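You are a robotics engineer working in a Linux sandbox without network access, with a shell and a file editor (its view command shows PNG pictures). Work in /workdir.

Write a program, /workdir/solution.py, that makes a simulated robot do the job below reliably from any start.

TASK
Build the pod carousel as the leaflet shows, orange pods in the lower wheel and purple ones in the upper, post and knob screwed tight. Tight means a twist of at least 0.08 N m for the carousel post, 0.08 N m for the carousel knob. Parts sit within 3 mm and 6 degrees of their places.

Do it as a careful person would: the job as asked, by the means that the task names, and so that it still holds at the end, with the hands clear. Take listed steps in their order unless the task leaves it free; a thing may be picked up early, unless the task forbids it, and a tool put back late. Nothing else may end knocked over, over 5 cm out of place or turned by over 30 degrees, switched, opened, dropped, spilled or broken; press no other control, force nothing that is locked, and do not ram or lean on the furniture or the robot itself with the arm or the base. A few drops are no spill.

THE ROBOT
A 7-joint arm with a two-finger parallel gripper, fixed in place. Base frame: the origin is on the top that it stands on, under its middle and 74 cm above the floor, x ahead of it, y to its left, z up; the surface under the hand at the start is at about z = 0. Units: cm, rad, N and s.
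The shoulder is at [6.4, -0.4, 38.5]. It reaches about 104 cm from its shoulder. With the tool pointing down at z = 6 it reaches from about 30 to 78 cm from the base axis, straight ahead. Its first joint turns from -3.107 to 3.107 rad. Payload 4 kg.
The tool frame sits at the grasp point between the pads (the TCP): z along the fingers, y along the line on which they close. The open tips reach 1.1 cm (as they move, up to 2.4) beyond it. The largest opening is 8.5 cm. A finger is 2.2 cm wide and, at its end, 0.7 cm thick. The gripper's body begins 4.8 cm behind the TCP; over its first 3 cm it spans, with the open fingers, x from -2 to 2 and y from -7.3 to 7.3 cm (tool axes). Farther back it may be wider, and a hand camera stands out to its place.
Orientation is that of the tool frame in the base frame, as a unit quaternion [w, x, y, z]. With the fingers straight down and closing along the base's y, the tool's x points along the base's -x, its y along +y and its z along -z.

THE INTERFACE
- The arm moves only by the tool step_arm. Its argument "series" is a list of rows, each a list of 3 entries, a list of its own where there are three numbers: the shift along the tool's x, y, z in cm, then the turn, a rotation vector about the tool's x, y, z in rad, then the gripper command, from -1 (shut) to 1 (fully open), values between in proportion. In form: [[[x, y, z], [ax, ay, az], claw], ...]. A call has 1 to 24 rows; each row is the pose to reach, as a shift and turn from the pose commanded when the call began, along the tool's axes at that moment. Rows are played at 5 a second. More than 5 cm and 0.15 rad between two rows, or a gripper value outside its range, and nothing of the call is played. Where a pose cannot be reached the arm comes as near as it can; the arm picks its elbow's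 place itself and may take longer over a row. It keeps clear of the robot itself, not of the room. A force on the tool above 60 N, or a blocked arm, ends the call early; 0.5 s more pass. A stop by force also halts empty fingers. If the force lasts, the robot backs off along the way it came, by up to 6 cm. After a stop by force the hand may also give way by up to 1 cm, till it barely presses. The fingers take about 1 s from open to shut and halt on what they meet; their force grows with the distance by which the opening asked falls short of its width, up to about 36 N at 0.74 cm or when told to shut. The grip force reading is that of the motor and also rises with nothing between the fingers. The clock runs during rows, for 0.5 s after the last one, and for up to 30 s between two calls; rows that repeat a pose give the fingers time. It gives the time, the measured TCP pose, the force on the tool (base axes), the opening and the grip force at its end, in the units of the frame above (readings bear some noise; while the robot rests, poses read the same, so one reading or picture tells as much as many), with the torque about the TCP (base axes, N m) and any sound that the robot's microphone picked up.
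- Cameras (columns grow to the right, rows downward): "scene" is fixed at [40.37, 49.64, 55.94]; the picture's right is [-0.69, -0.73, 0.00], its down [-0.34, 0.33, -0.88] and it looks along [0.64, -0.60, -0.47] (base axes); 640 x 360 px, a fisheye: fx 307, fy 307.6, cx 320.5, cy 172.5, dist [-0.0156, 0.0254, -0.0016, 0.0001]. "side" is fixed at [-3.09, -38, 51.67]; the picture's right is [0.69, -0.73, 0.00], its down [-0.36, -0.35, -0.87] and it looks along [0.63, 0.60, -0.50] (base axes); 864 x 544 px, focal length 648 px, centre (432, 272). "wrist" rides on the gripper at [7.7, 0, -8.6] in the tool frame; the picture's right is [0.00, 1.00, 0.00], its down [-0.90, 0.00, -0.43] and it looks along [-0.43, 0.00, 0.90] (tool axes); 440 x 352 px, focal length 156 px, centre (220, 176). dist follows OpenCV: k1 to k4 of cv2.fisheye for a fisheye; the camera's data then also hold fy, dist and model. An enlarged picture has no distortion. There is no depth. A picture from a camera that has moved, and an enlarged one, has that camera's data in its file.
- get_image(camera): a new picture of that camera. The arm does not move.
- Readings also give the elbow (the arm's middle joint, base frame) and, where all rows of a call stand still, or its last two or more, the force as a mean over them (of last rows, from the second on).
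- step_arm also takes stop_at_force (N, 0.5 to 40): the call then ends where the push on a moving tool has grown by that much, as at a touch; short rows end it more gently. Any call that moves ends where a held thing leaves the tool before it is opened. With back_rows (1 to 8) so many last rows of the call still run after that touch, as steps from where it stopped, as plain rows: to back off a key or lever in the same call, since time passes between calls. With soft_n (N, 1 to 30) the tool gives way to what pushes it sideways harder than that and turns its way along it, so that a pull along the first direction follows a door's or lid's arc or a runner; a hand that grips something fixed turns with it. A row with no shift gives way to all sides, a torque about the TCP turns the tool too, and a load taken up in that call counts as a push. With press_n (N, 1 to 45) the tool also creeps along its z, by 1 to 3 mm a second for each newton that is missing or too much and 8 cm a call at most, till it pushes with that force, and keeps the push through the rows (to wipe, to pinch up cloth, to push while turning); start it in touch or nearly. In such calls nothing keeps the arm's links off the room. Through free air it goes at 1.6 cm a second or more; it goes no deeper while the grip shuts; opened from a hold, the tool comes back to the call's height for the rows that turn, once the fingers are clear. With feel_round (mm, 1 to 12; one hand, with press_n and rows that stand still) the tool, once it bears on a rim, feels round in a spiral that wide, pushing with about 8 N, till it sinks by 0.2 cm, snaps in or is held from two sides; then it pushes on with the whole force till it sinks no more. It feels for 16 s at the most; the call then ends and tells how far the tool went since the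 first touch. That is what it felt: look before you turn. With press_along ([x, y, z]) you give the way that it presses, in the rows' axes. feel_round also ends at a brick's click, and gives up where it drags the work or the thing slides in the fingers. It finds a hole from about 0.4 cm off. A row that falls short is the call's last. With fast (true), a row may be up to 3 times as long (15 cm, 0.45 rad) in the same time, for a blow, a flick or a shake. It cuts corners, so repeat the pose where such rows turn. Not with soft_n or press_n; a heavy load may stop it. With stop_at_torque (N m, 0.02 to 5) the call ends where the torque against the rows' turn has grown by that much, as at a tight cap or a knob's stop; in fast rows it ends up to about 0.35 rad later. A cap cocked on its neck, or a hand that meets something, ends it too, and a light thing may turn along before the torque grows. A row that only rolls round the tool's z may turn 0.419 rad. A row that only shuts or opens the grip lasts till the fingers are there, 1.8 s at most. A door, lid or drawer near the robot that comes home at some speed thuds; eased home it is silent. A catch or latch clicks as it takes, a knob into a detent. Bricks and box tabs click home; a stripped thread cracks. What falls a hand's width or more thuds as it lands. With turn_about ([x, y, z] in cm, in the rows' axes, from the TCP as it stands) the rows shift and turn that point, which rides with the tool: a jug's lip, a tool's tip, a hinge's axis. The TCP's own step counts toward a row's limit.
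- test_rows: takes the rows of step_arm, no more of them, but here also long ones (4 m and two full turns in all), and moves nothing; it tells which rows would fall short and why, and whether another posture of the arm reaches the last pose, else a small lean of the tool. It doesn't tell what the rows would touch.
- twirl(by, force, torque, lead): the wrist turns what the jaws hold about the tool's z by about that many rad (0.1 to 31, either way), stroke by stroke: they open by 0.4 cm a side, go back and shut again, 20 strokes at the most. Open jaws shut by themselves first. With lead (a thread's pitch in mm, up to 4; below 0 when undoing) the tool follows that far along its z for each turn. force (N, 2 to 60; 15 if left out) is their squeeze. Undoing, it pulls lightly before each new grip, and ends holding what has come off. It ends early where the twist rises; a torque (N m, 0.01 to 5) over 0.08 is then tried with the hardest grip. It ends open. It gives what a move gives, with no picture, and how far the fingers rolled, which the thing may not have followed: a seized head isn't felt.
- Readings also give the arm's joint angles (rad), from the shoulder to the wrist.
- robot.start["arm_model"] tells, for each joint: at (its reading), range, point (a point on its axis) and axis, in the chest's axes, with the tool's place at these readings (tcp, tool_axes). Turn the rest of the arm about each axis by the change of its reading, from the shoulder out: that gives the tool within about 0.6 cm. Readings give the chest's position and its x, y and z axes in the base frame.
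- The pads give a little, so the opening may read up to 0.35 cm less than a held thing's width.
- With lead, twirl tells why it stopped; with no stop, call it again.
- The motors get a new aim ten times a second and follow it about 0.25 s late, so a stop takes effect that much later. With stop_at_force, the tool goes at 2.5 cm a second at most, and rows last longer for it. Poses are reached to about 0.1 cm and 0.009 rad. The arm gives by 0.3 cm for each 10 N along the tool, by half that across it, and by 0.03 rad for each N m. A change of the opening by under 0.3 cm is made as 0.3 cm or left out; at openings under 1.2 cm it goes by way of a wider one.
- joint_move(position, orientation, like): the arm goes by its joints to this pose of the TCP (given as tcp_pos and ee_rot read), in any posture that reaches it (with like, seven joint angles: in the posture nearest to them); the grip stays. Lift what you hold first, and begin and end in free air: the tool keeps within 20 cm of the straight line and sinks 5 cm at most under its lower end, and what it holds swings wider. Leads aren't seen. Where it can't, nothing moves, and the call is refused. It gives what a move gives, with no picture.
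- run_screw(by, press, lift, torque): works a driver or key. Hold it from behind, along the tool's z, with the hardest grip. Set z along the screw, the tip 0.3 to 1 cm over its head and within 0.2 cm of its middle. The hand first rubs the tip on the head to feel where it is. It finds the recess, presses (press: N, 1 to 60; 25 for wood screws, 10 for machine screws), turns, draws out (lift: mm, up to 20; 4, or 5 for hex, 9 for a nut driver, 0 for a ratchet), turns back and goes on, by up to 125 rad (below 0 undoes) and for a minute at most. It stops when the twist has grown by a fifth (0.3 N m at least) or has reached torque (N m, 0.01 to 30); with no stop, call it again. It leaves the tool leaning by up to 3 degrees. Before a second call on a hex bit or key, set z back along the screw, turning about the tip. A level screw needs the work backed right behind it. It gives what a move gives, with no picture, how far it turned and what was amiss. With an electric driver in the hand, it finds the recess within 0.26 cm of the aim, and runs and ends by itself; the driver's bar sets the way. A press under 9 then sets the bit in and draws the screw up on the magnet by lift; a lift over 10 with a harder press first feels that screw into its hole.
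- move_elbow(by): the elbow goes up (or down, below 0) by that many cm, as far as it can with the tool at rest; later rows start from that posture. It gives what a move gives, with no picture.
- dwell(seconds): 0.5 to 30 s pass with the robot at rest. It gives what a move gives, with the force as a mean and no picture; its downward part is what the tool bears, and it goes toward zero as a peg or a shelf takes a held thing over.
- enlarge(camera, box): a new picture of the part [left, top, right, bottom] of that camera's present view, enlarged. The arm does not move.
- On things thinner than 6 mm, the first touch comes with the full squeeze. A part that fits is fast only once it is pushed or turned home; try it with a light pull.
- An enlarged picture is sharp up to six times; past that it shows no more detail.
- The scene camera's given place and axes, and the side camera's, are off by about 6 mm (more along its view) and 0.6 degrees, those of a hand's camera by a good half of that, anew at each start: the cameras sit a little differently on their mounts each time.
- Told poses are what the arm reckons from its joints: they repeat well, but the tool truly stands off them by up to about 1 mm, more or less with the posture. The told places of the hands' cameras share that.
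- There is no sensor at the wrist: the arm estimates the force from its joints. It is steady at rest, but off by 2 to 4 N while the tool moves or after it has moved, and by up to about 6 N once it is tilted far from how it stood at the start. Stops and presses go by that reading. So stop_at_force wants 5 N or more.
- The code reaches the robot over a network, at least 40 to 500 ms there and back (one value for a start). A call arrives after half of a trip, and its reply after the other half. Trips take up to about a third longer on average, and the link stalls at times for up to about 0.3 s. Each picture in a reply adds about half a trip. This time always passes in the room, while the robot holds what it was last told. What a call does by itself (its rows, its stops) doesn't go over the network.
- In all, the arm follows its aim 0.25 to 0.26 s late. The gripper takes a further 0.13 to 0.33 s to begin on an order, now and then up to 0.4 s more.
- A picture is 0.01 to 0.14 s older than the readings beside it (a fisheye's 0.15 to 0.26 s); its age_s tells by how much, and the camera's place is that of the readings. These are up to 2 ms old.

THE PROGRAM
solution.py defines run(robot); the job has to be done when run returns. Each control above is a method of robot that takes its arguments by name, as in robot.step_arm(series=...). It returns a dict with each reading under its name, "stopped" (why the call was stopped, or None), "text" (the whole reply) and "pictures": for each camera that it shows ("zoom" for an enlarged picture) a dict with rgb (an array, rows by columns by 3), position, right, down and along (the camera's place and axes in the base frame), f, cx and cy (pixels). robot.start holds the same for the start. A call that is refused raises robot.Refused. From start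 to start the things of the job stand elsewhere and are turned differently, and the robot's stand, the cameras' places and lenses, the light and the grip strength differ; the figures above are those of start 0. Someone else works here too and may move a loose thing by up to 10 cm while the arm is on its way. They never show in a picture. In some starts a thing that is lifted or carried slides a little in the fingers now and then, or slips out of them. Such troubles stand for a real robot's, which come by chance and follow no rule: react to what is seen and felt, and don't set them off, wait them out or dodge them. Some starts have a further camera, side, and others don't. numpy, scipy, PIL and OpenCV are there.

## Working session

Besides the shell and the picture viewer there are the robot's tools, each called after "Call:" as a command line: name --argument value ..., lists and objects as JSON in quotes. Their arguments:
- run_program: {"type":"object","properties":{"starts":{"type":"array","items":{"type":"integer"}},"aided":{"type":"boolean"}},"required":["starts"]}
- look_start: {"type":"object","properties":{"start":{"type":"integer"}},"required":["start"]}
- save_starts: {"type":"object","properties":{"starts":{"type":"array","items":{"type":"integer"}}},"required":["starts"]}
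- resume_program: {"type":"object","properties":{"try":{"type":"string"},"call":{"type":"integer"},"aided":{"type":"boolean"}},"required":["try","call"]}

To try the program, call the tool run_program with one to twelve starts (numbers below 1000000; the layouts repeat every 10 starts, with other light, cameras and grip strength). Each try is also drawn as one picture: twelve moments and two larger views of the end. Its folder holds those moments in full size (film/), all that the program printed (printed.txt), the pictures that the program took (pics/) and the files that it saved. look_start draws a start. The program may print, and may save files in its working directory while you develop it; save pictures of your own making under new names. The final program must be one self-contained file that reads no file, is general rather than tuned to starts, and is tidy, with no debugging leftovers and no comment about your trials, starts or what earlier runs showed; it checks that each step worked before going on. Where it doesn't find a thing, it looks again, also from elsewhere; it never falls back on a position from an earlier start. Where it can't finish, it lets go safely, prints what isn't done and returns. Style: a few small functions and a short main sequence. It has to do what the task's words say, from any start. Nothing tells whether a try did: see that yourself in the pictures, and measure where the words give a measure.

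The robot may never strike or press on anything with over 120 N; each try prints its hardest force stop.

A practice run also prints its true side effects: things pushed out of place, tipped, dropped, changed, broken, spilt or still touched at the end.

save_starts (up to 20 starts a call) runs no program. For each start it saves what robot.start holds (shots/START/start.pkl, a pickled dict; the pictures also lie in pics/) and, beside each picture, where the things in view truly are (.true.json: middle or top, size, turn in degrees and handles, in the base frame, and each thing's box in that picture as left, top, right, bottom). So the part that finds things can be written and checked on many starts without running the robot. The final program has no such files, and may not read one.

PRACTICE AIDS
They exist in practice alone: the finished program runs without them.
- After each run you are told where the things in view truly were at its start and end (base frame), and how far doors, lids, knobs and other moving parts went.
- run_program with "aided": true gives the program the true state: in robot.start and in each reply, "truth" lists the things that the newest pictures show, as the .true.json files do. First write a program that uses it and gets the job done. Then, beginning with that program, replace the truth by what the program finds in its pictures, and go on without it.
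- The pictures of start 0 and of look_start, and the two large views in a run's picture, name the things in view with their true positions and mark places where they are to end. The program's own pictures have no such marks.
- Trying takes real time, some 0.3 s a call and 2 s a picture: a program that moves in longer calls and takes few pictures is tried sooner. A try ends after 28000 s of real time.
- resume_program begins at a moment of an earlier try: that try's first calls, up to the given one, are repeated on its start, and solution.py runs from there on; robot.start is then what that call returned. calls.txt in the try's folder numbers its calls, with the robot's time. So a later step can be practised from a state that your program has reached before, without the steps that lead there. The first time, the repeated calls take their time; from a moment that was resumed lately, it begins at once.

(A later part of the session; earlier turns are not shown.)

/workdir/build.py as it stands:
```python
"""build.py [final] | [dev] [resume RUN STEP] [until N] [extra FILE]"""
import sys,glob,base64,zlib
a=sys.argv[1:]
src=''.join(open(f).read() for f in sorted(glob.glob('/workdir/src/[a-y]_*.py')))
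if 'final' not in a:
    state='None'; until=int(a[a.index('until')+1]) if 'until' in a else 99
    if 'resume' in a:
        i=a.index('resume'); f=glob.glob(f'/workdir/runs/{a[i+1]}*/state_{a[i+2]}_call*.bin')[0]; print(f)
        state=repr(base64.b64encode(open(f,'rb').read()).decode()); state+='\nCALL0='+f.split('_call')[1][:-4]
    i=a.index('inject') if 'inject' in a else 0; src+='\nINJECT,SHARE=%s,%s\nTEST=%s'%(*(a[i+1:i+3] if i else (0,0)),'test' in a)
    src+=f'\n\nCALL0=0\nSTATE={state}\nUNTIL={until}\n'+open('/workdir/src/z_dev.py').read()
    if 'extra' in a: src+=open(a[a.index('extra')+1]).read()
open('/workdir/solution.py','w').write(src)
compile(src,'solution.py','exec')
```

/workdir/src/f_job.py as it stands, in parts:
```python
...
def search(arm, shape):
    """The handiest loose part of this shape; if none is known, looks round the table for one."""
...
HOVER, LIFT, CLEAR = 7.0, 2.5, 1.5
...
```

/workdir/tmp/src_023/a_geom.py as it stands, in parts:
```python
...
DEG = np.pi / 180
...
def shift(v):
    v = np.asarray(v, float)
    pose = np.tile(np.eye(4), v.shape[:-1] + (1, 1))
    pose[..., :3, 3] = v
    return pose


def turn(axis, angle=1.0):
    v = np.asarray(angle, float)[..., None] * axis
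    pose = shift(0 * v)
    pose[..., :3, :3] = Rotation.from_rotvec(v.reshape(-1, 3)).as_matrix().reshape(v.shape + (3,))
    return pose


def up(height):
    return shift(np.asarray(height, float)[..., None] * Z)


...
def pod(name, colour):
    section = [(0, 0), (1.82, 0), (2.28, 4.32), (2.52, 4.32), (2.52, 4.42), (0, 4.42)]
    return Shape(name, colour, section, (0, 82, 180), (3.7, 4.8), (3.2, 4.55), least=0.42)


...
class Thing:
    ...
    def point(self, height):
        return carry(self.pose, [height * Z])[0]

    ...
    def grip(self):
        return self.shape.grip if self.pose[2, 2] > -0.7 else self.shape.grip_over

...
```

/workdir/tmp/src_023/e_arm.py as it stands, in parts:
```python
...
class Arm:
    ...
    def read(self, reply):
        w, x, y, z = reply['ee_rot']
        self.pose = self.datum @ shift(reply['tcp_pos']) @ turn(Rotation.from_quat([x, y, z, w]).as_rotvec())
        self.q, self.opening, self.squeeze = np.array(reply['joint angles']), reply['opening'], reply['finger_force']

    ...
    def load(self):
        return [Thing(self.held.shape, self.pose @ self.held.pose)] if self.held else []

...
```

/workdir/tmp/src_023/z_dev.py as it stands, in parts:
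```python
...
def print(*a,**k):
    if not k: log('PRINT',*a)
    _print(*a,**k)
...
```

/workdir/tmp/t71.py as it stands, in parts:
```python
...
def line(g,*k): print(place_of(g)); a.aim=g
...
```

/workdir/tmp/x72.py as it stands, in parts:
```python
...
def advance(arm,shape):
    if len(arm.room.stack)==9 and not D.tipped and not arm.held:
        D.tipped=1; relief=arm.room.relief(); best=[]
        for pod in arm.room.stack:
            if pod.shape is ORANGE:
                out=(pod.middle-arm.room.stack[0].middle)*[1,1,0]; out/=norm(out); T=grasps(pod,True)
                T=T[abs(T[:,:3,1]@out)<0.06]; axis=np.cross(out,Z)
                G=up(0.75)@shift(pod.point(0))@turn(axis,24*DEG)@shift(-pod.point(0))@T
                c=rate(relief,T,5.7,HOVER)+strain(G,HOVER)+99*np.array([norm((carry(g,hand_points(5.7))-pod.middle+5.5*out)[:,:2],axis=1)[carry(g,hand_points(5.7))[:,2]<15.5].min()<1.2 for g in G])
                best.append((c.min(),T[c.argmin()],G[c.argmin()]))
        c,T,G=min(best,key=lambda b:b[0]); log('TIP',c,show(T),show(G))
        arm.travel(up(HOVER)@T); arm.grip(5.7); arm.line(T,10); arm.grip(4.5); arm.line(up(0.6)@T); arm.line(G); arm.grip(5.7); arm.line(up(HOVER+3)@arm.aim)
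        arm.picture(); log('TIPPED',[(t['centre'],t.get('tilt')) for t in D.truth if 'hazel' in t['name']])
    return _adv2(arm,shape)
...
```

Call:
run_program --starts '[150,151,152,154,155,158,159,206]' --aided true

```text
start 150: the program ran to its end; ended at 1034 s after 428 calls; force stops 0; side effects: none; picture: runs/026_start150/film.png
truly, at the start (base frame, cm): carousel foot middle [52.9, 17.2, 1.4], turned -134.0 degrees; brass bearing middle [62.6, 43.4, 0.6], turned 23.0 degrees; spacer sleeve middle [55.5, -16.3, 2.2], turned 103.0 degrees; pod wheel middle [74.2, 18.4, 1.2], turned -90.0 degrees; hazelnut coffee pod middle [86.8, 36.0, 2.2], turned 4.0 degrees; hazelnut coffee pod middle [74.7, 50.1, 2.2], turned 119.0 degrees; hazelnut coffee pod middle [67.1, 37.2, 2.2], turned -85.0 degrees; hazelnut coffee pod middle [50.5, 35.8, 2.2], turned 111.0 degrees; pod wheel middle [58.0, 2.1, 1.2], turned -90.0 degrees; espresso coffee pod middle [35.3, 1.3, 2.2], turned -113.0 degrees; espresso coffee pod middle [48.5, -12.1, 2.2], turned -151.0 degrees; espresso coffee pod middle [25.0, 25.5, 2.2], turned -85.0 degrees; espresso coffee pod middle [30.3, -9.3, 2.2], turned 129.0 degrees; carousel post middle [35.7, 19.5, 1.1], turned -82.0 degrees; carousel knob middle [61.6, 27.5, 1.5], turned -74.0 degrees; carousel leaflet middle [79.6, -3.2, 13.3], turned -135.0 degrees
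truly, at the end (base frame, cm): carousel foot middle [53.2, 16.7, 1.4], turned -143.0 degrees; brass bearing middle [53.3, 16.7, 3.8], turned 97.0 degrees; spacer sleeve middle [53.3, 16.7, 9.0], turned -131.0 degrees; pod wheel middle [53.3, 16.7, 5.6], turned -135.0 degrees; hazelnut coffee pod middle [57.1, 20.6, 7.0], turned -138.0 degrees; hazelnut coffee pod middle [49.4, 20.6, 7.0], turned 10.0 degrees; hazelnut coffee pod middle [49.4, 13.0, 7.0], turned -83.0 degrees; hazelnut coffee pod middle [57.2, 12.8, 7.0], turned 135.0 degrees; pod wheel middle [53.3, 16.7, 12.4], turned -135.0 degrees; espresso coffee pod middle [35.3, 1.3, 2.2], turned -113.0 degrees; espresso coffee pod middle [49.3, 12.9, 13.8], turned -148.0 degrees; espresso coffee pod middle [25.0, 25.5, 2.2], turned -85.0 degrees; espresso coffee pod middle [30.3, -9.3, 2.2], turned 129.0 degrees; carousel post middle [53.2, 16.7, 8.4], turned -101.0 degrees; carousel knob middle [61.6, 27.5, 1.5], turned -74.0 degrees; carousel leaflet middle [79.6, -3.2, 13.3], turned -135.0 degrees
Trying again: the post slid in the fingers
Trying again: no way to put the post down
Trying again: the wheel left the fingers
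Trying again: the orange pod left the fingers
calls 428 pics 125 time 1033.3 cpu 156

start 151: the program ran to its end; ended at 773 s after 321 calls; force stops 0; side effects: none; picture: runs/026_start151/film.png
truly, at the start (base frame, cm): carousel foot middle [51.3, 12.0, 1.4], turned -141.0 degrees; brass bearing middle [78.1, 23.1, 0.6], turned -4.0 degrees; spacer sleeve middle [26.1, -8.9, 2.2], turned -101.0 degrees; pod wheel middle [67.2, 11.3, 1.2], turned -90.0 degrees; hazelnut coffee pod middle [80.3, 44.6, 2.2], turned -35.0 degrees; hazelnut coffee pod middle [47.6, 26.4, 2.2], turned -31.0 degrees; hazelnut coffee pod middle [47.4, 42.7, 2.2], turned -48.0 degrees; hazelnut coffee pod middle [62.1, 42.2, 2.2], turned 44.0 degrees; pod wheel middle [50.9, -4.9, 1.2], turned -90.0 degrees; espresso coffee pod middle [22.8, 19.1, 2.2], turned 87.0 degrees; espresso coffee pod middle [27.1, 3.2, 2.2], turned -122.0 degrees; espresso coffee pod middle [44.5, -23.1, 2.2], turned 160.0 degrees; espresso coffee pod middle [26.2, -20.2, 2.2], turned 141.0 degrees; carousel post middle [36.3, 21.4, 1.1], turned 175.0 degrees; carousel knob middle [60.5, 29.4, 1.5], turned 136.0 degrees; carousel leaflet middle [72.5, -10.3, 13.3], turned -135.0 degrees
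truly, at the end (base frame, cm): carousel foot middle [51.4, 11.6, 1.4], turned -148.0 degrees; brass bearing middle [51.4, 11.5, 3.8], turned -68.0 degrees; spacer sleeve middle [51.3, 11.6, 9.0], turned -8.0 degrees; pod wheel middle [51.4, 11.6, 12.4], turned -135.0 degrees; hazelnut coffee pod middle [55.2, 7.7, 7.0], turned 21.0 degrees; hazelnut coffee pod middle [47.4, 7.7, 7.0], turned -60.0 degrees; hazelnut coffee pod middle [47.5, 15.4, 7.0], turned -40.0 degrees; hazelnut coffee pod middle [55.1, 15.4, 7.0], turned -52.0 degrees; pod wheel middle [51.3, 11.6, 5.6], turned -45.0 degrees; espresso coffee pod middle [22.8, 19.1, 2.2], turned 87.0 degrees; espresso coffee pod middle [27.1, 3.2, 2.2], turned -122.0 degrees; espresso coffee pod middle [47.5, 7.7, 13.8], turned -174.0 degrees; espresso coffee pod middle [26.2, -20.2, 2.2], turned 141.0 degrees; carousel post middle [51.4, 11.6, 8.4], turned -119.0 degrees; carousel knob middle [60.5, 29.4, 1.5], turned 136.0 degrees; carousel leaflet middle [72.5, -10.3, 13.3], turned -135.0 degrees
calls 321 pics 89 time 772.7 cpu 105

start 152: the program ran to its end; ended at 715 s after 325 calls; force stops 0; side effects: none; picture: runs/026_start152/film.png
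truly, at the start (base frame, cm): carousel foot middle [52.8, 22.6, 1.4], turned -133.0 degrees; brass bearing middle [74.1, 46.9, 0.6], turned -169.0 degrees; spacer sleeve middle [37.9, 16.2, 2.2], turned 26.0 degrees; pod wheel middle [70.7, 21.9, 1.2], turned -90.0 degrees; hazelnut coffee pod middle [59.9, 34.5, 2.2], turned -168.0 degrees; hazelnut coffee pod middle [51.7, 39.5, 2.2], turned -140.0 degrees; hazelnut coffee pod middle [86.0, 43.8, 2.2], turned -154.0 degrees; hazelnut coffee pod middle [63.2, 50.3, 2.2], turned 164.0 degrees; pod wheel middle [53.5, 4.9, 1.2], turned -98.0 degrees; espresso coffee pod middle [30.7, 22.6, 2.2], turned 89.0 degrees; espresso coffee pod middle [52.0, -16.5, 2.2], turned -122.0 degrees; espresso coffee pod middle [36.2, 29.0, 2.2], turned 13.0 degrees; espresso coffee pod middle [26.7, 11.4, 2.2], turned 157.0 degrees; carousel post middle [34.9, -7.9, 1.1], turned -123.0 degrees; carousel knob middle [45.0, 34.1, 1.5], turned 151.0 degrees; carousel leaflet middle [76.1, 0.3, 13.3], turned -135.0 degrees
truly, at the end (base frame, cm): carousel foot middle [52.9, 22.5, 1.4], turned -136.0 degrees; brass bearing middle [53.0, 22.5, 3.8], turned 143.0 degrees; spacer sleeve middle [52.9, 22.5, 9.0], turned 51.0 degrees; pod wheel middle [53.0, 22.5, 12.4], turned -45.0 degrees; hazelnut coffee pod middle [49.2, 26.3, 7.0], turned -163.0 degrees; hazelnut coffee pod middle [49.1, 18.6, 7.0], turned 165.0 degrees; hazelnut coffee pod middle [56.8, 26.4, 7.0], turned 89.0 degrees; hazelnut coffee pod middle [56.7, 18.7, 7.0], turned -143.0 degrees; pod wheel middle [52.9, 22.5, 5.6], turned -135.0 degrees; espresso coffee pod middle [30.7, 22.6, 2.2], turned 89.0 degrees; espresso coffee pod middle [56.9, 18.6, 13.8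], turned -109.0 degrees; espresso coffee pod middle [36.2, 29.0, 2.2], turned 13.0 degrees; espresso coffee pod middle [26.7, 11.4, 2.2], turned 157.0 degrees; carousel post middle [52.9, 22.5, 8.4], turned -57.0 degrees; carousel knob middle [45.2, 34.6, 1.5], turned 95.0 degrees; carousel leaflet middle [76.1, 0.3, 13.3], turned -135.0 degrees
calls 325 pics 90 time 714.7 cpu 93

start 154: the program ran to its end; ended at 808 s after 366 calls; force stops 0; side effects: none; picture: runs/026_start154/film.png
truly, at the start (base frame, cm): carousel foot middle [39.7, -3.9, 1.4], turned -42.0 degrees; brass bearing middle [12.6, 30.9, 0.6], turned 110.0 degrees; spacer sleeve middle [70.3, -21.2, 2.2], turned -7.0 degrees; pod wheel middle [41.7, 14.1, 1.2], turned 0.0 degrees; hazelnut coffee pod middle [21.6, 0.7, 2.2], turned 99.0 degrees; hazelnut coffee pod middle [15.9, 16.4, 2.2], turned -19.0 degrees; hazelnut coffee pod middle [32.4, 31.2, 2.2], turned 163.0 degrees; hazelnut coffee pod middle [22.3, 24.5, 2.2], turned 41.0 degrees; pod wheel middle [58.0, -2.1, 1.2], turned 0.0 degrees; espresso coffee pod middle [65.1, -38.3, 2.2], turned -39.0 degrees; espresso coffee pod middle [44.4, -16.6, 2.2], turned -157.0 degrees; espresso coffee pod middle [46.2, -28.9, 2.2], turned 22.0 degrees; espresso coffee pod middle [36.2, -22.1, 2.2], turned 82.0 degrees; carousel post middle [24.5, -14.0, 1.1], turned -59.0 degrees; carousel knob middle [28.4, 4.6, 1.5], turned -121.0 degrees; carousel leaflet middle [63.9, 20.0, 13.3], turned -44.0 degrees
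truly, at the end (base frame, cm): carousel foot middle [39.6, -4.0, 1.4], turned -45.0 degrees; brass bearing middle [39.6, -4.0, 3.8], turned 142.0 degrees; spacer sleeve middle [39.6, -4.0, 9.0], turned 33.0 degrees; pod wheel middle [39.6, -4.0, 12.4], turned 30.0 degrees; hazelnut coffee pod middle [36.8, 0.8, 7.0], turned 135.0 degrees; hazelnut coffee pod middle [34.8, -7.0, 7.0], turned -130.0 degrees; hazelnut coffee pod middle [44.4, -1.2, 7.0], turned 148.0 degrees; hazelnut coffee pod middle [42.3, -8.8, 7.0], turned -44.0 degrees; pod wheel middle [39.6, -4.0, 5.6], turned 30.0 degrees; espresso coffee pod middle [49.9, -22.6, 2.2], turned 92.0 degrees; espresso coffee pod middle [44.4, -16.6, 2.2], turned -157.0 degrees; espresso coffee pod middle [42.3, -8.8, 13.8], turned 56.0 degrees; espresso coffee pod middle [36.2, -22.1, 2.2], turned 82.0 degrees; carousel post middle [39.6, -4.0, 8.4], turned 75.0 degrees; carousel knob middle [28.4, 4.6, 1.5], turned -121.0 degrees; carousel leaflet middle [63.9, 20.0, 13.3], turned -44.0 degrees
Trying again: the post left the fingers
Trying again: the purple pod left the fingers
Trying again: the purple pod left the fingers
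calls 366 pics 107 time 807.4 cpu 132

start 155: the program ran to its end; ended at 784 s after 335 calls; force stops 0; side effects: none; picture: runs/026_start155/film.png
truly, at the start (base frame, cm): carousel foot middle [16.2, -51.3, 1.4], turned 127.0 degrees; brass bearing middle [38.3, -78.0, 0.6], turned -26.0 degrees; spacer sleeve middle [-14.7, -36.1, 2.2], turned -77.0 degrees; pod wheel middle [11.3, -67.2, 1.2], turned -180.0 degrees; hazelnut coffee pod middle [33.7, -54.1, 2.2], turned 84.0 degrees; hazelnut coffee pod middle [25.2, -40.9, 2.2], turned -30.0 degrees; hazelnut coffee pod middle [42.0, -57.8, 2.2], turned -74.0 degrees; hazelnut coffee pod middle [46.7, -71.6, 2.2], turned -96.0 degrees; pod wheel middle [-3.5, -49.3, 1.2], turned 176.0 degrees; espresso coffee pod middle [12.1, -23.7, 2.2], turned -111.0 degrees; espresso coffee pod middle [-22.1, -43.4, 2.2], turned -97.0 degrees; espresso coffee pod middle [-11.2, -30.3, 2.2], turned 145.0 degrees; espresso coffee pod middle [7.1, -34.7, 2.2], turned 30.0 degrees; carousel post middle [-6.6, -22.1, 1.1], turned 108.0 degrees; carousel knob middle [28.4, -83.2, 1.5], turned 97.0 degrees; carousel leaflet middle [-10.3, -73.5, 13.3], turned 135.0 degrees
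truly, at the end (base frame, cm): carousel foot middle [16.3, -50.7, 1.4], turned 89.0 degrees; brass bearing middle [16.2, -50.7, 3.8], turned -114.0 degrees; spacer sleeve middle [16.3, -50.7, 9.0], turned -134.0 degrees; pod wheel middle [16.3, -50.8, 12.4], turned 106.0 degrees; hazelnut coffee pod middle [17.9, -56.0, 7.0], turned 179.0 degrees; hazelnut coffee pod middle [14.8, -45.4, 7.0], turned -32.0 degrees; hazelnut coffee pod middle [11.0, -52.2, 7.0], turned -88.0 degrees; hazelnut coffee pod middle [21.5, -49.2, 7.0], turned 171.0 degrees; pod wheel middle [16.3, -50.7, 5.6], turned -164.0 degrees; espresso coffee pod middle [12.1, -23.7, 2.2], turned -111.0 degrees; espresso coffee pod middle [11.1, -52.3, 13.8], turned -56.0 degrees; espresso coffee pod middle [-11.2, -30.3, 2.2], turned 145.0 degrees; espresso coffee pod middle [7.1, -34.7, 2.2], turned 30.0 degrees; carousel post middle [16.3, -50.7, 8.4], turned 165.0 degrees; carousel knob middle [28.4, -83.2, 1.5], turned 97.0 degrees; carousel leaflet middle [-10.3, -73.5, 13.3], turned 135.0 degrees
calls 335 pics 94 time 783.7 cpu 98

start 158: the program ran to its end; ended at 1120 s after 518 calls; force stops 0; side effects: none; picture: runs/026_start158/film.png
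truly, at the start (base frame, cm): carousel foot middle [48.3, 18.2, 1.4], turned -127.0 degrees; brass bearing middle [62.8, 41.7, 0.6], turned -133.0 degrees; spacer sleeve middle [19.9, 10.9, 2.2], turned -113.0 degrees; pod wheel middle [69.0, 22.5, 1.2], turned -76.0 degrees; hazelnut coffee pod middle [34.3, 16.4, 2.2], turned 136.0 degrees; hazelnut coffee pod middle [90.1, 28.2, 2.2], turned 120.0 degrees; hazelnut coffee pod middle [70.0, 34.1, 2.2], turned -137.0 degrees; hazelnut coffee pod middle [80.9, 32.5, 2.2], turned -121.0 degrees; pod wheel middle [50.9, 2.1, 1.2], turned -90.0 degrees; espresso coffee pod middle [23.8, 24.3, 2.2], turned -145.0 degrees; espresso coffee pod middle [34.1, -8.9, 2.2], turned 152.0 degrees; espresso coffee pod middle [41.0, 33.8, 2.2], turned -160.0 degrees; espresso coffee pod middle [31.0, -1.7, 2.2], turned 40.0 degrees; carousel post middle [28.0, 6.9, 1.1], turned -174.0 degrees; carousel knob middle [54.7, 31.4, 1.5], turned -65.0 degrees
truly, at the end (base frame, cm): carousel foot middle [48.2, 17.7, 1.4], turned -158.0 degrees; brass bearing middle [48.2, 17.7, 3.8], turned 174.0 degrees; spacer sleeve middle [48.3, 17.7, 9.0], turned -113.0 degrees; pod wheel middle [48.2, 17.8, 12.4], turned -92.0 degrees; hazelnut coffee pod middle [42.7, 17.6, 7.0], turned 153.0 degrees; hazelnut coffee pod middle [48.3, 23.1, 7.0], turned 54.0 degrees; hazelnut coffee pod middle [48.2, 12.2, 7.0], turned 58.0 degrees; hazelnut coffee pod middle [53.6, 17.7, 7.0], turned -46.0 degrees; pod wheel middle [48.2, 17.7, 5.6], turned -89.0 degrees; espresso coffee pod middle [23.8, 24.3, 2.2], turned -145.0 degrees; espresso coffee pod middle [34.1, -8.9, 2.2], turned 152.0 degrees; espresso coffee pod middle [48.4, 23.2, 13.8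], turned -164.0 degrees; espresso coffee pod middle [31.0, -1.7, 2.2], turned 40.0 degrees; carousel post middle [48.2, 17.7, 8.4], turned -102.0 degrees; carousel knob middle [54.7, 31.4, 1.5], turned -65.0 degrees; carousel leaflet middle [71.2, -5.8, 13.3], turned -134.0 degrees
Trying again: the sleeve left the fingers
Trying again: found no hold on the sleeve
calls 518 pics 146 time 1119.9 cpu 196

start 159: the program ran to its end; ended at 688 s after 334 calls; force stops 0; side effects: none; picture: runs/026_start159/film.png
truly, at the start (base frame, cm): carousel foot middle [42.4, -6.9, 1.4], turned -33.0 degrees; brass bearing middle [17.1, 21.8, 0.6], turned 60.0 degrees; spacer sleeve middle [50.0, -16.3, 2.2], turned 163.0 degrees; pod wheel middle [37.4, 15.5, 1.2], turned -61.0 degrees; hazelnut coffee pod middle [34.5, -17.9, 2.2], turned -160.0 degrees; hazelnut coffee pod middle [17.0, 1.3, 2.2], turned 128.0 degrees; hazelnut coffee pod middle [29.5, 34.9, 2.2], turned -40.0 degrees; hazelnut coffee pod middle [20.7, 9.3, 2.2], turned -129.0 degrees; pod wheel middle [62.2, -8.1, 1.2], turned 24.0 degrees; espresso coffee pod middle [51.9, -33.2, 2.2], turned -37.0 degrees; espresso coffee pod middle [45.0, -27.4, 2.2], turned 48.0 degrees; espresso coffee pod middle [64.8, -36.4, 2.2], turned -61.0 degrees; espresso coffee pod middle [79.3, -3.0, 2.2], turned 179.0 degrees; carousel post middle [24.6, -0.2, 1.1], turned 138.0 degrees; carousel knob middle [27.2, -9.9, 1.5], turned -44.0 degrees; thumb nut middle [71.4, -41.7, 0.7], turned 135.0 degrees
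truly, at the end (base frame, cm): carousel foot middle [42.2, -6.6, 1.4], turned -39.0 degrees; brass bearing middle [42.2, -6.7, 3.8], turned 100.0 degrees; spacer sleeve middle [42.1, -6.6, 9.0], turned 162.0 degrees; pod wheel middle [42.1, -6.6, 12.4], turned -45.0 degrees; hazelnut coffee pod middle [38.2, -10.5, 7.0], turned -146.0 degrees; hazelnut coffee pod middle [38.3, -2.9, 7.0], turned -171.0 degrees; hazelnut coffee pod middle [46.0, -2.7, 7.0], turned -96.0 degrees; hazelnut coffee pod middle [46.2, -10.4, 7.0], turned 131.0 degrees; pod wheel middle [42.1, -6.6, 5.6], turned 46.0 degrees; espresso coffee pod middle [51.9, -33.2, 2.2], turned -37.0 degrees; espresso coffee pod middle [45.0, -27.4, 2.2], turned 48.0 degrees; espresso coffee pod middle [64.8, -36.4, 2.2], turned -61.0 degrees; espresso coffee pod middle [46.1, -10.5, 13.8], turned -150.0 degrees; carousel post middle [42.2, -6.6, 8.4], turned -97.0 degrees; carousel knob middle [26.9, -10.3, 1.5], turned -100.0 degrees; thumb nut middle [71.4, -41.7, 0.7], turned 135.0 degrees
calls 334 pics 89 time 688.3 cpu 92

start 206: the program ran to its end; ended at 737 s after 345 calls; force stops 0; side effects: none; picture: runs/026_start206/film.png
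truly, at the start (base frame, cm): carousel foot middle [52.3, 11.2, 1.4], turned -129.0 degrees; brass bearing middle [89.4, 12.0, 0.6], turned 97.0 degrees; spacer sleeve middle [30.4, 11.5, 2.2], turned 61.0 degrees; pod wheel middle [67.2, 11.3, 1.2], turned -90.0 degrees; hazelnut coffee pod middle [48.6, 45.6, 2.2], turned 2.0 degrees; hazelnut coffee pod middle [86.5, 30.8, 2.2], turned 171.0 degrees; hazelnut coffee pod middle [56.9, 25.9, 2.2], turned -92.0 degrees; hazelnut coffee pod middle [63.0, 47.8, 2.2], turned 79.0 degrees; pod wheel middle [50.9, -5.0, 1.2], turned -90.0 degrees; espresso coffee pod middle [34.1, 17.7, 2.2], turned -88.0 degrees; espresso coffee pod middle [27.4, -17.1, 2.2], turned -117.0 degrees; espresso coffee pod middle [38.5, -19.9, 2.2], turned -148.0 degrees; espresso coffee pod middle [34.8, -11.8, 2.2], turned 160.0 degrees; carousel post middle [31.9, -1.0, 1.1], turned 57.0 degrees; carousel knob middle [43.0, 27.8, 1.5], turned 22.0 degrees
truly, at the end (base frame, cm): carousel foot middle [52.3, 11.1, 1.4], turned -130.0 degrees; brass bearing middle [52.4, 11.1, 3.8], turned 49.0 degrees; spacer sleeve middle [52.3, 11.1, 9.0], turned 123.0 degrees; pod wheel middle [52.4, 11.1, 12.4], turned -89.0 degrees; hazelnut coffee pod middle [57.9, 11.1, 7.0], turned -89.0 degrees; hazelnut coffee pod middle [52.5, 5.6, 7.0], turned -148.0 degrees; hazelnut coffee pod middle [46.9, 11.1, 7.0], turned -174.0 degrees; hazelnut coffee pod middle [52.4, 16.6, 7.0], turned 106.0 degrees; pod wheel middle [52.4, 11.1, 5.6], turned 0.0 degrees; espresso coffee pod middle [52.3, 16.6, 13.8], turned -47.0 degrees; espresso coffee pod middle [27.4, -17.1, 2.2], turned -117.0 degrees; espresso coffee pod middle [38.5, -19.9, 2.2],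 turned -148.0 degrees; espresso coffee pod middle [34.8, -11.8, 2.2], turned 160.0 degrees; carousel post middle [52.3, 11.1, 8.4], turned -135.0 degrees; carousel knob middle [42.8, 28.3, 1.5], turned 77.0 degrees; carousel leaflet middle [73.5, -10.1, 13.3], turned -136.0 degrees
calls 345 pics 98 time 736.5 cpu 108
```

```bash
cd /workdir; grep -h -E "TIP|FORCED" runs/026_*/trace.txt | cut -c1-220; cat tmp/t65.py; for s in 155 158; do echo == $s; grep -E "twirl|TRUTH carousel foot|PRINT" runs/026_start$s/trace.txt | cut -c1-260; done
```

```text
365 911  TIP 2.1151323026793842 [49.07 20.95  9.48] yaw-44 lean20 [50.43 19.58  9.97] yaw-44 lean-4
374 930  TIPPED [([57.1, 20.6, 7.0], 0), ([49.4, 20.6, 7.0], 0), ([49.4, 13.0, 7.0], 0), ([57.2, 12.8, 7.0], 0)]
394 967   FORCED not in place; was True
261 665  TIP 2.1271091957074857 [55.34  7.57  9.48] yaw134 lean20 [53.99  8.95  9.97] yaw134 lean-4
270 686  TIPPED [([55.2, 7.7, 7.0], 0), ([47.4, 7.7, 7.0], 0), ([47.5, 15.4, 7.0], 0), ([55.1, 15.4, 7.0], 0)]
286 710   FORCED not in place; was True
263 607  TIP 2.0511112605664006 [57.08 18.65  9.51] yaw135 lean15 [55.69 20.    9.96] yaw135 lean-9
272 627  TIPPED [([49.2, 26.3, 7.0], 0), ([49.1, 18.6, 7.0], 0), ([56.8, 26.4, 7.0], 0), ([56.7, 18.7, 7.0], 0)]
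285 648   FORCED not in place; was True
280 650  TIP 2.558060151742038 [44.74 -0.92  9.36] yaw29 lean-35 [43.09 -1.88  9.96] yaw29 lean-11
289 669  TIPPED [([36.8, 0.8, 7.0], 0), ([34.8, -7.0, 7.0], 0), ([44.4, -1.2, 7.0], 0), ([42.3, -8.8, 7.0], 0)]
302 688   FORCED not in place; was True
273 676  TIP 2.0511112605664006 [ 10.83 -52.31   9.51] yaw15 lean15 [ 12.69 -51.77   9.96] yaw15 lean-9
282 695  TIPPED [([17.9, -56.0, 7.0], 0), ([14.8, -45.4, 7.0], 0), ([11.0, -52.2, 7.0], 0), ([21.5, -49.2, 7.0], 0)]
297 722   FORCED not in place; was True
455 1028  TIP 2.140538319445028 [47.96 23.64  9.45] yaw-89 lean25 [48.   21.71  9.97] yaw-89 lean1
464 1042  TIPPED [([42.7, 17.6, 7.0], 0), ([48.3, 23.1, 7.0], 0), ([48.2, 12.2, 7.0], 0), ([53.6, 17.7, 7.0], 0)]
481 1064   FORCED not in place; was True
276 597  TIP 2.4617218756343355 [ 46.31 -10.72   9.4 ] yaw-45 lean-30 [44.95 -9.37  9.97] yaw-45 lean-6
285 612  TIPPED [([38.2, -10.5, 7.0], 0), ([38.3, -2.9, 7.0], 0), ([46.0, -2.7, 7.0], 0), ([46.1, -10.4, 7.0], 0)]
301 632   FORCED not in place; was True
279 628  TIP 2.0511112605664006 [52.45  5.33  9.51] yaw90 lean15 [52.43  7.26  9.96] yaw90 lean-9
289 645  TIPPED [([57.9, 11.1, 7.0], 0), ([52.5, 5.6, 7.0], 0), ([46.9, 11.1, 7.0], 0), ([52.4, 16.6, 7.0], 0)]
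310 677   FORCED not in place; was True
import pickle,glob,sys,numpy as np
for run in sys.argv[1:]:
  for d in sorted(glob.glob(f'/workdir/runs/{run}*')):
    R=pickle.load(open(d+'/views.pkl','rb')); last=None; out=[]
    for r in R:
        for t in r['truth']:
            if 'foot' in t['name']:
                if last is not None and abs(t['yaw']-last)>=2: out.append('step%d n%d %+.0f'%(r['step'],r['n'],t['yaw']-last))
                last=t['yaw']
    print(d[-3:],out)
== 155
107 283    . twirl by=31 force=20 torque=0.15 lead=1.25 p [ 16.24 -51.32  12.31] F [-1.1 -0.4 -1. ] o 2.2 g 0.1  rolled 17.977 torque: [0.13, -0.09, -0.04] strokes: 6
108 363    . twirl by=31 force=20 torque=0.15 lead=1.25 p [ 16.23 -51.05  12.19] F [-0.5 -0.1  0.1] o 2.2 g 0.1  rolled 11.502 torque: [0.12, 0.16, -0.06] strokes: 8
109 409    TRUTH carousel foot [16.3, -50.7, 1.4] tilt 0 nearest known [16.2, -51.3, 1.4]
109 409    . twirl by=31 force=20 torque=0.15 lead=1.25 p [ 16.22 -51.    12.31] F [-1.4 -0.6 -1.5] o 2.2 g 0.0 the twist at the wrist rose to the torque asked for rolled 5.742 torque: [0.2, -0.11, 0.05] strokes: 5
335 784  PRINT calls 335 pics 94 time 783.7 cpu 98
== 158
110 296    . twirl by=31 force=20 torque=0.15 lead=1.25 p [48.22 18.16 12.28] F [ 1.3 -0.8 -0.9] o 2.21 g 0.1  rolled 17.977 torque: [-0.1, 0.29, 0.07] strokes: 6
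111 362    TRUTH carousel foot [48.0, 17.7, 1.4] tilt 0 nearest known [48.3, 18.2, 1.4]
111 362    . twirl by=31 force=20 torque=0.15 lead=1.25 p [48.19 18.22 12.07] F [1.2 0.1 0.1] o 2.21 g 0.1 the twist at the wrist rose to the torque asked for rolled 8.814 torque: [-0.11, 0.16, 0.0] strokes: 6
258 613  PRINT Trying again: the sleeve left the fingers
374 873  PRINT Trying again: found no hold on the sleeve
518 1120  PRINT calls 518 pics 146 time 1119.9 cpu 196
```

```bash
cd /workdir && cat > tmp/t75.py <<'E'
import glob,re,pickle,numpy as np
for f in sorted(glob.glob('runs/02[0-6]*/trace.txt')):
    d=f[:-10]; R=pickle.load(open(d+'/views.pkl','rb'))
    ys=[(r['n'],t['yaw']) for r in R for t in r['truth'] if 'foot' in t['name']]
    out=[];cur=[]
    for l in open(f):
        m=re.search(r'^(\d+) .*twirl by=31 .*lead=(\S+) p \[(.*?)\] F \[(.*?)\].*rolled (\S+) torque: \[(.*?)\] strokes: (\d+)',l)
        if m: cur.append((int(m[1]),m[2],float(m[5]),int(m[7]),'rose' in l,float(m[6].split(',')[2]),float(m[4].split()[2])))
        elif cur and 'TRUTH' not in l:
            a=[y for n,y in ys if n<cur[0][0]][-1]; b=[y for n,y in ys if n>cur[-1][0]]
            out.append('%s %.1f %s foot%+d'%('P' if cur[0][1]=='1.25' else 'K',sum(c[2] for c in cur),'/'.join('%.0f:%d'%c[2:4] for c in cur),(b[0]-a+180)%360-180 if b else 999)); cur=[]
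    print(d[5:].replace('_start',':'),' | '.join(out))
E
python tmp/t75.py
```

```text
020:100 P 25.0 18:6/7:5 foot-1 | K 37.7 16:6/13:5/9:6 foot-10
020:101 P 24.5 16:6/9:5/0:2 foot-2 | K 37.4 14:5/13:5/11:6 foot-9
020:102 P 25.0 18:6/7:5 foot-1 | K 37.7 15:6/13:5/10:6 foot-8
020:103 P 25.0 18:6/7:5 foot-1
020:104 P 25.2 18:6/7:5 foot+0 | K 37.4 14:6/13:5/11:6 foot-5
020:105 P 25.6 18:6/8:6 foot-8
020:106 P 29.9 14:6/10:6/2:4/2:5 foot-13
020:107 P 24.5 16:6/9:5 foot+0 | K 37.4 14:5/13:5/11:6 foot-5
020:108 P 29.7 17:6/8:5/5:5 foot-8 | K 37.6 18:6/13:5/7:5 foot-1
020:109 P 25.0 14:5/11:6 foot-2 | K 37.7 15:6/13:5/10:6 foot-10
022:111 P 25.0 16:6/9:5 foot-1 | K 37.6 18:6/13:5/7:5 foot-6
022:112 P 25.1 18:6/7:5 foot-3 | K 37.4 17:6/13:5/8:5 foot+0
022:113 P 26.3 18:6/7:5/1:2 foot-6 | K 37.3 14:6/13:5/11:6 foot-2
022:114 P 24.6 18:6/7:4 foot-1 | K 37.6 14:6/13:5/11:6 foot-6
022:115 P 25.6 18:6/8:6 foot+0 | K 38.3 14:5/13:5/12:6 foot-3
022:116 P 24.9 15:6/10:6 foot-5 | K 37.6 17:6/13:5/8:5 foot-2
022:117 P 25.2 16:6/9:6 foot-1 | K 37.0 16:6/13:5/9:5 foot-2
022:118 P 25.2 14:5/11:7 foot-5 | K 37.6 18:6/13:5/7:5 foot-4
022:119 P 25.6 14:6/11:7 foot-2 | K 37.3 16:6/13:5/8:5 foot-3
022:120 
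022:121 P 25.9 16:6/10:7 foot-1 | K 37.6 14:5/13:5/11:6 foot-12
022:122 P 26.1 18:6/8:5 foot-4 | K 37.4 16:6/13:5/9:5 foot+0
023:123 P 25.0 18:6/7:5 foot+0 | K 37.4 18:6/13:5/7:5 foot-4
023:124 P 24.6 18:6/7:4 foot-4 | K 37.7 15:6/13:5/10:6 foot-7
023:125 P 25.1 17:6/8:6 foot-1 | K 37.5 13:5/13:5/11:6 foot+0
023:126 P 24.8 16:6/9:5 foot-3 | K 37.6 15:6/13:5/10:6 foot-7
023:127 P 25.0 15:6/10:6 foot-2 | K 40.4 16:6/13:5/12:6 foot-3
023:128 P 25.7 14:5/12:6 foot+0 | K 37.6 18:6/13:5/7:5 foot-6
023:129 P 25.1 14:6/11:7 foot+0 | K 37.3 16:6/13:5/8:5 foot-5
023:130 P 25.8 18:6/8:6 foot-7 | K 37.6 14:5/13:5/11:6 foot-2
023:131 P 25.2 16:6/9:5 foot-2 | K 37.8 14:5/13:5/11:6 foot-10
023:132 P 25.0 18:6/7:5 foot-6 | K 37.5 17:6/13:5/8:5 foot-4
023:133 P 25.8 18:6/8:5 foot-5 | K 37.4 17:6/13:5/8:5 foot-4
023:134 P 25.2 18:6/7:5 foot-8 | K 37.2 16:6/13:5/9:5 foot-11
025:153 P 25.0 18:6/7:5 foot-2
025:156 P 24.7 17:6/7:6 foot-4
025:157 P 25.0 16:6/9:6 foot-3
025:163 P 24.8 18:6/7:5 foot+0
025:166 P 25.0 16:6/9:6 foot+0
025:167 P 24.7 16:6/9:6 foot-1
025:176 P 25.3 14:5/12:6 foot-6
025:177 P 25.1 16:6/9:5/1:2 foot-1
025:186 P 24.6 16:6/9:5 foot-4
025:187 P 24.5 16:6/9:5 foot+0
025:196 P 25.0 16:6/9:5 foot+0
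025:197 P 24.6 16:6/9:6 foot-3
026:150 P 25.9 18:6/8:6 foot-9
026:151 P 26.7 16:6/10:6 foot-7
026:152 P 25.6 18:6/8:5 foot-3
026:154 P 25.0 18:6/7:5 foot-3
026:155 P 35.2 18:6/12:8/6:5 foot-38
026:158 P 26.8 18:6/9:6 foot-32
026:159 P 25.3 18:6/7:5 foot-6
026:206 P 25.8 16:6/9:6 foot-1
```

```bash
cd /workdir && python - <<'E'
s=open('tmp/x72.py').read()
s=s.replace("G=up(0.75)@shift(pod.point(0))@turn(axis,24*DEG)@shift(-pod.point(0))@T","G=shift(pod.middle+0.65*Z-0.8*out)@turn(axis,39*DEG)@shift(-pod.middle)@T")
s=s.replace("arm.line(up(0.6)@T); arm.line(G); arm.grip(5.7); arm.line(up(HOVER+3)@arm.aim)","arm.line(up(0.9)@T); arm.line(up(0.3)@G); arm.line(G); arm.grip(6); arm.line(arm.aim@up(-3)); arm.line(up(HOVER)@arm.aim)")
s=s.replace(".min()<1.2 for",".min(initial=9)<1.4 for")
open('tmp/x72.py','w').write(s)
E
python build.py dev until 10 extra tmp/x72.py
```

```text
(no output)
```

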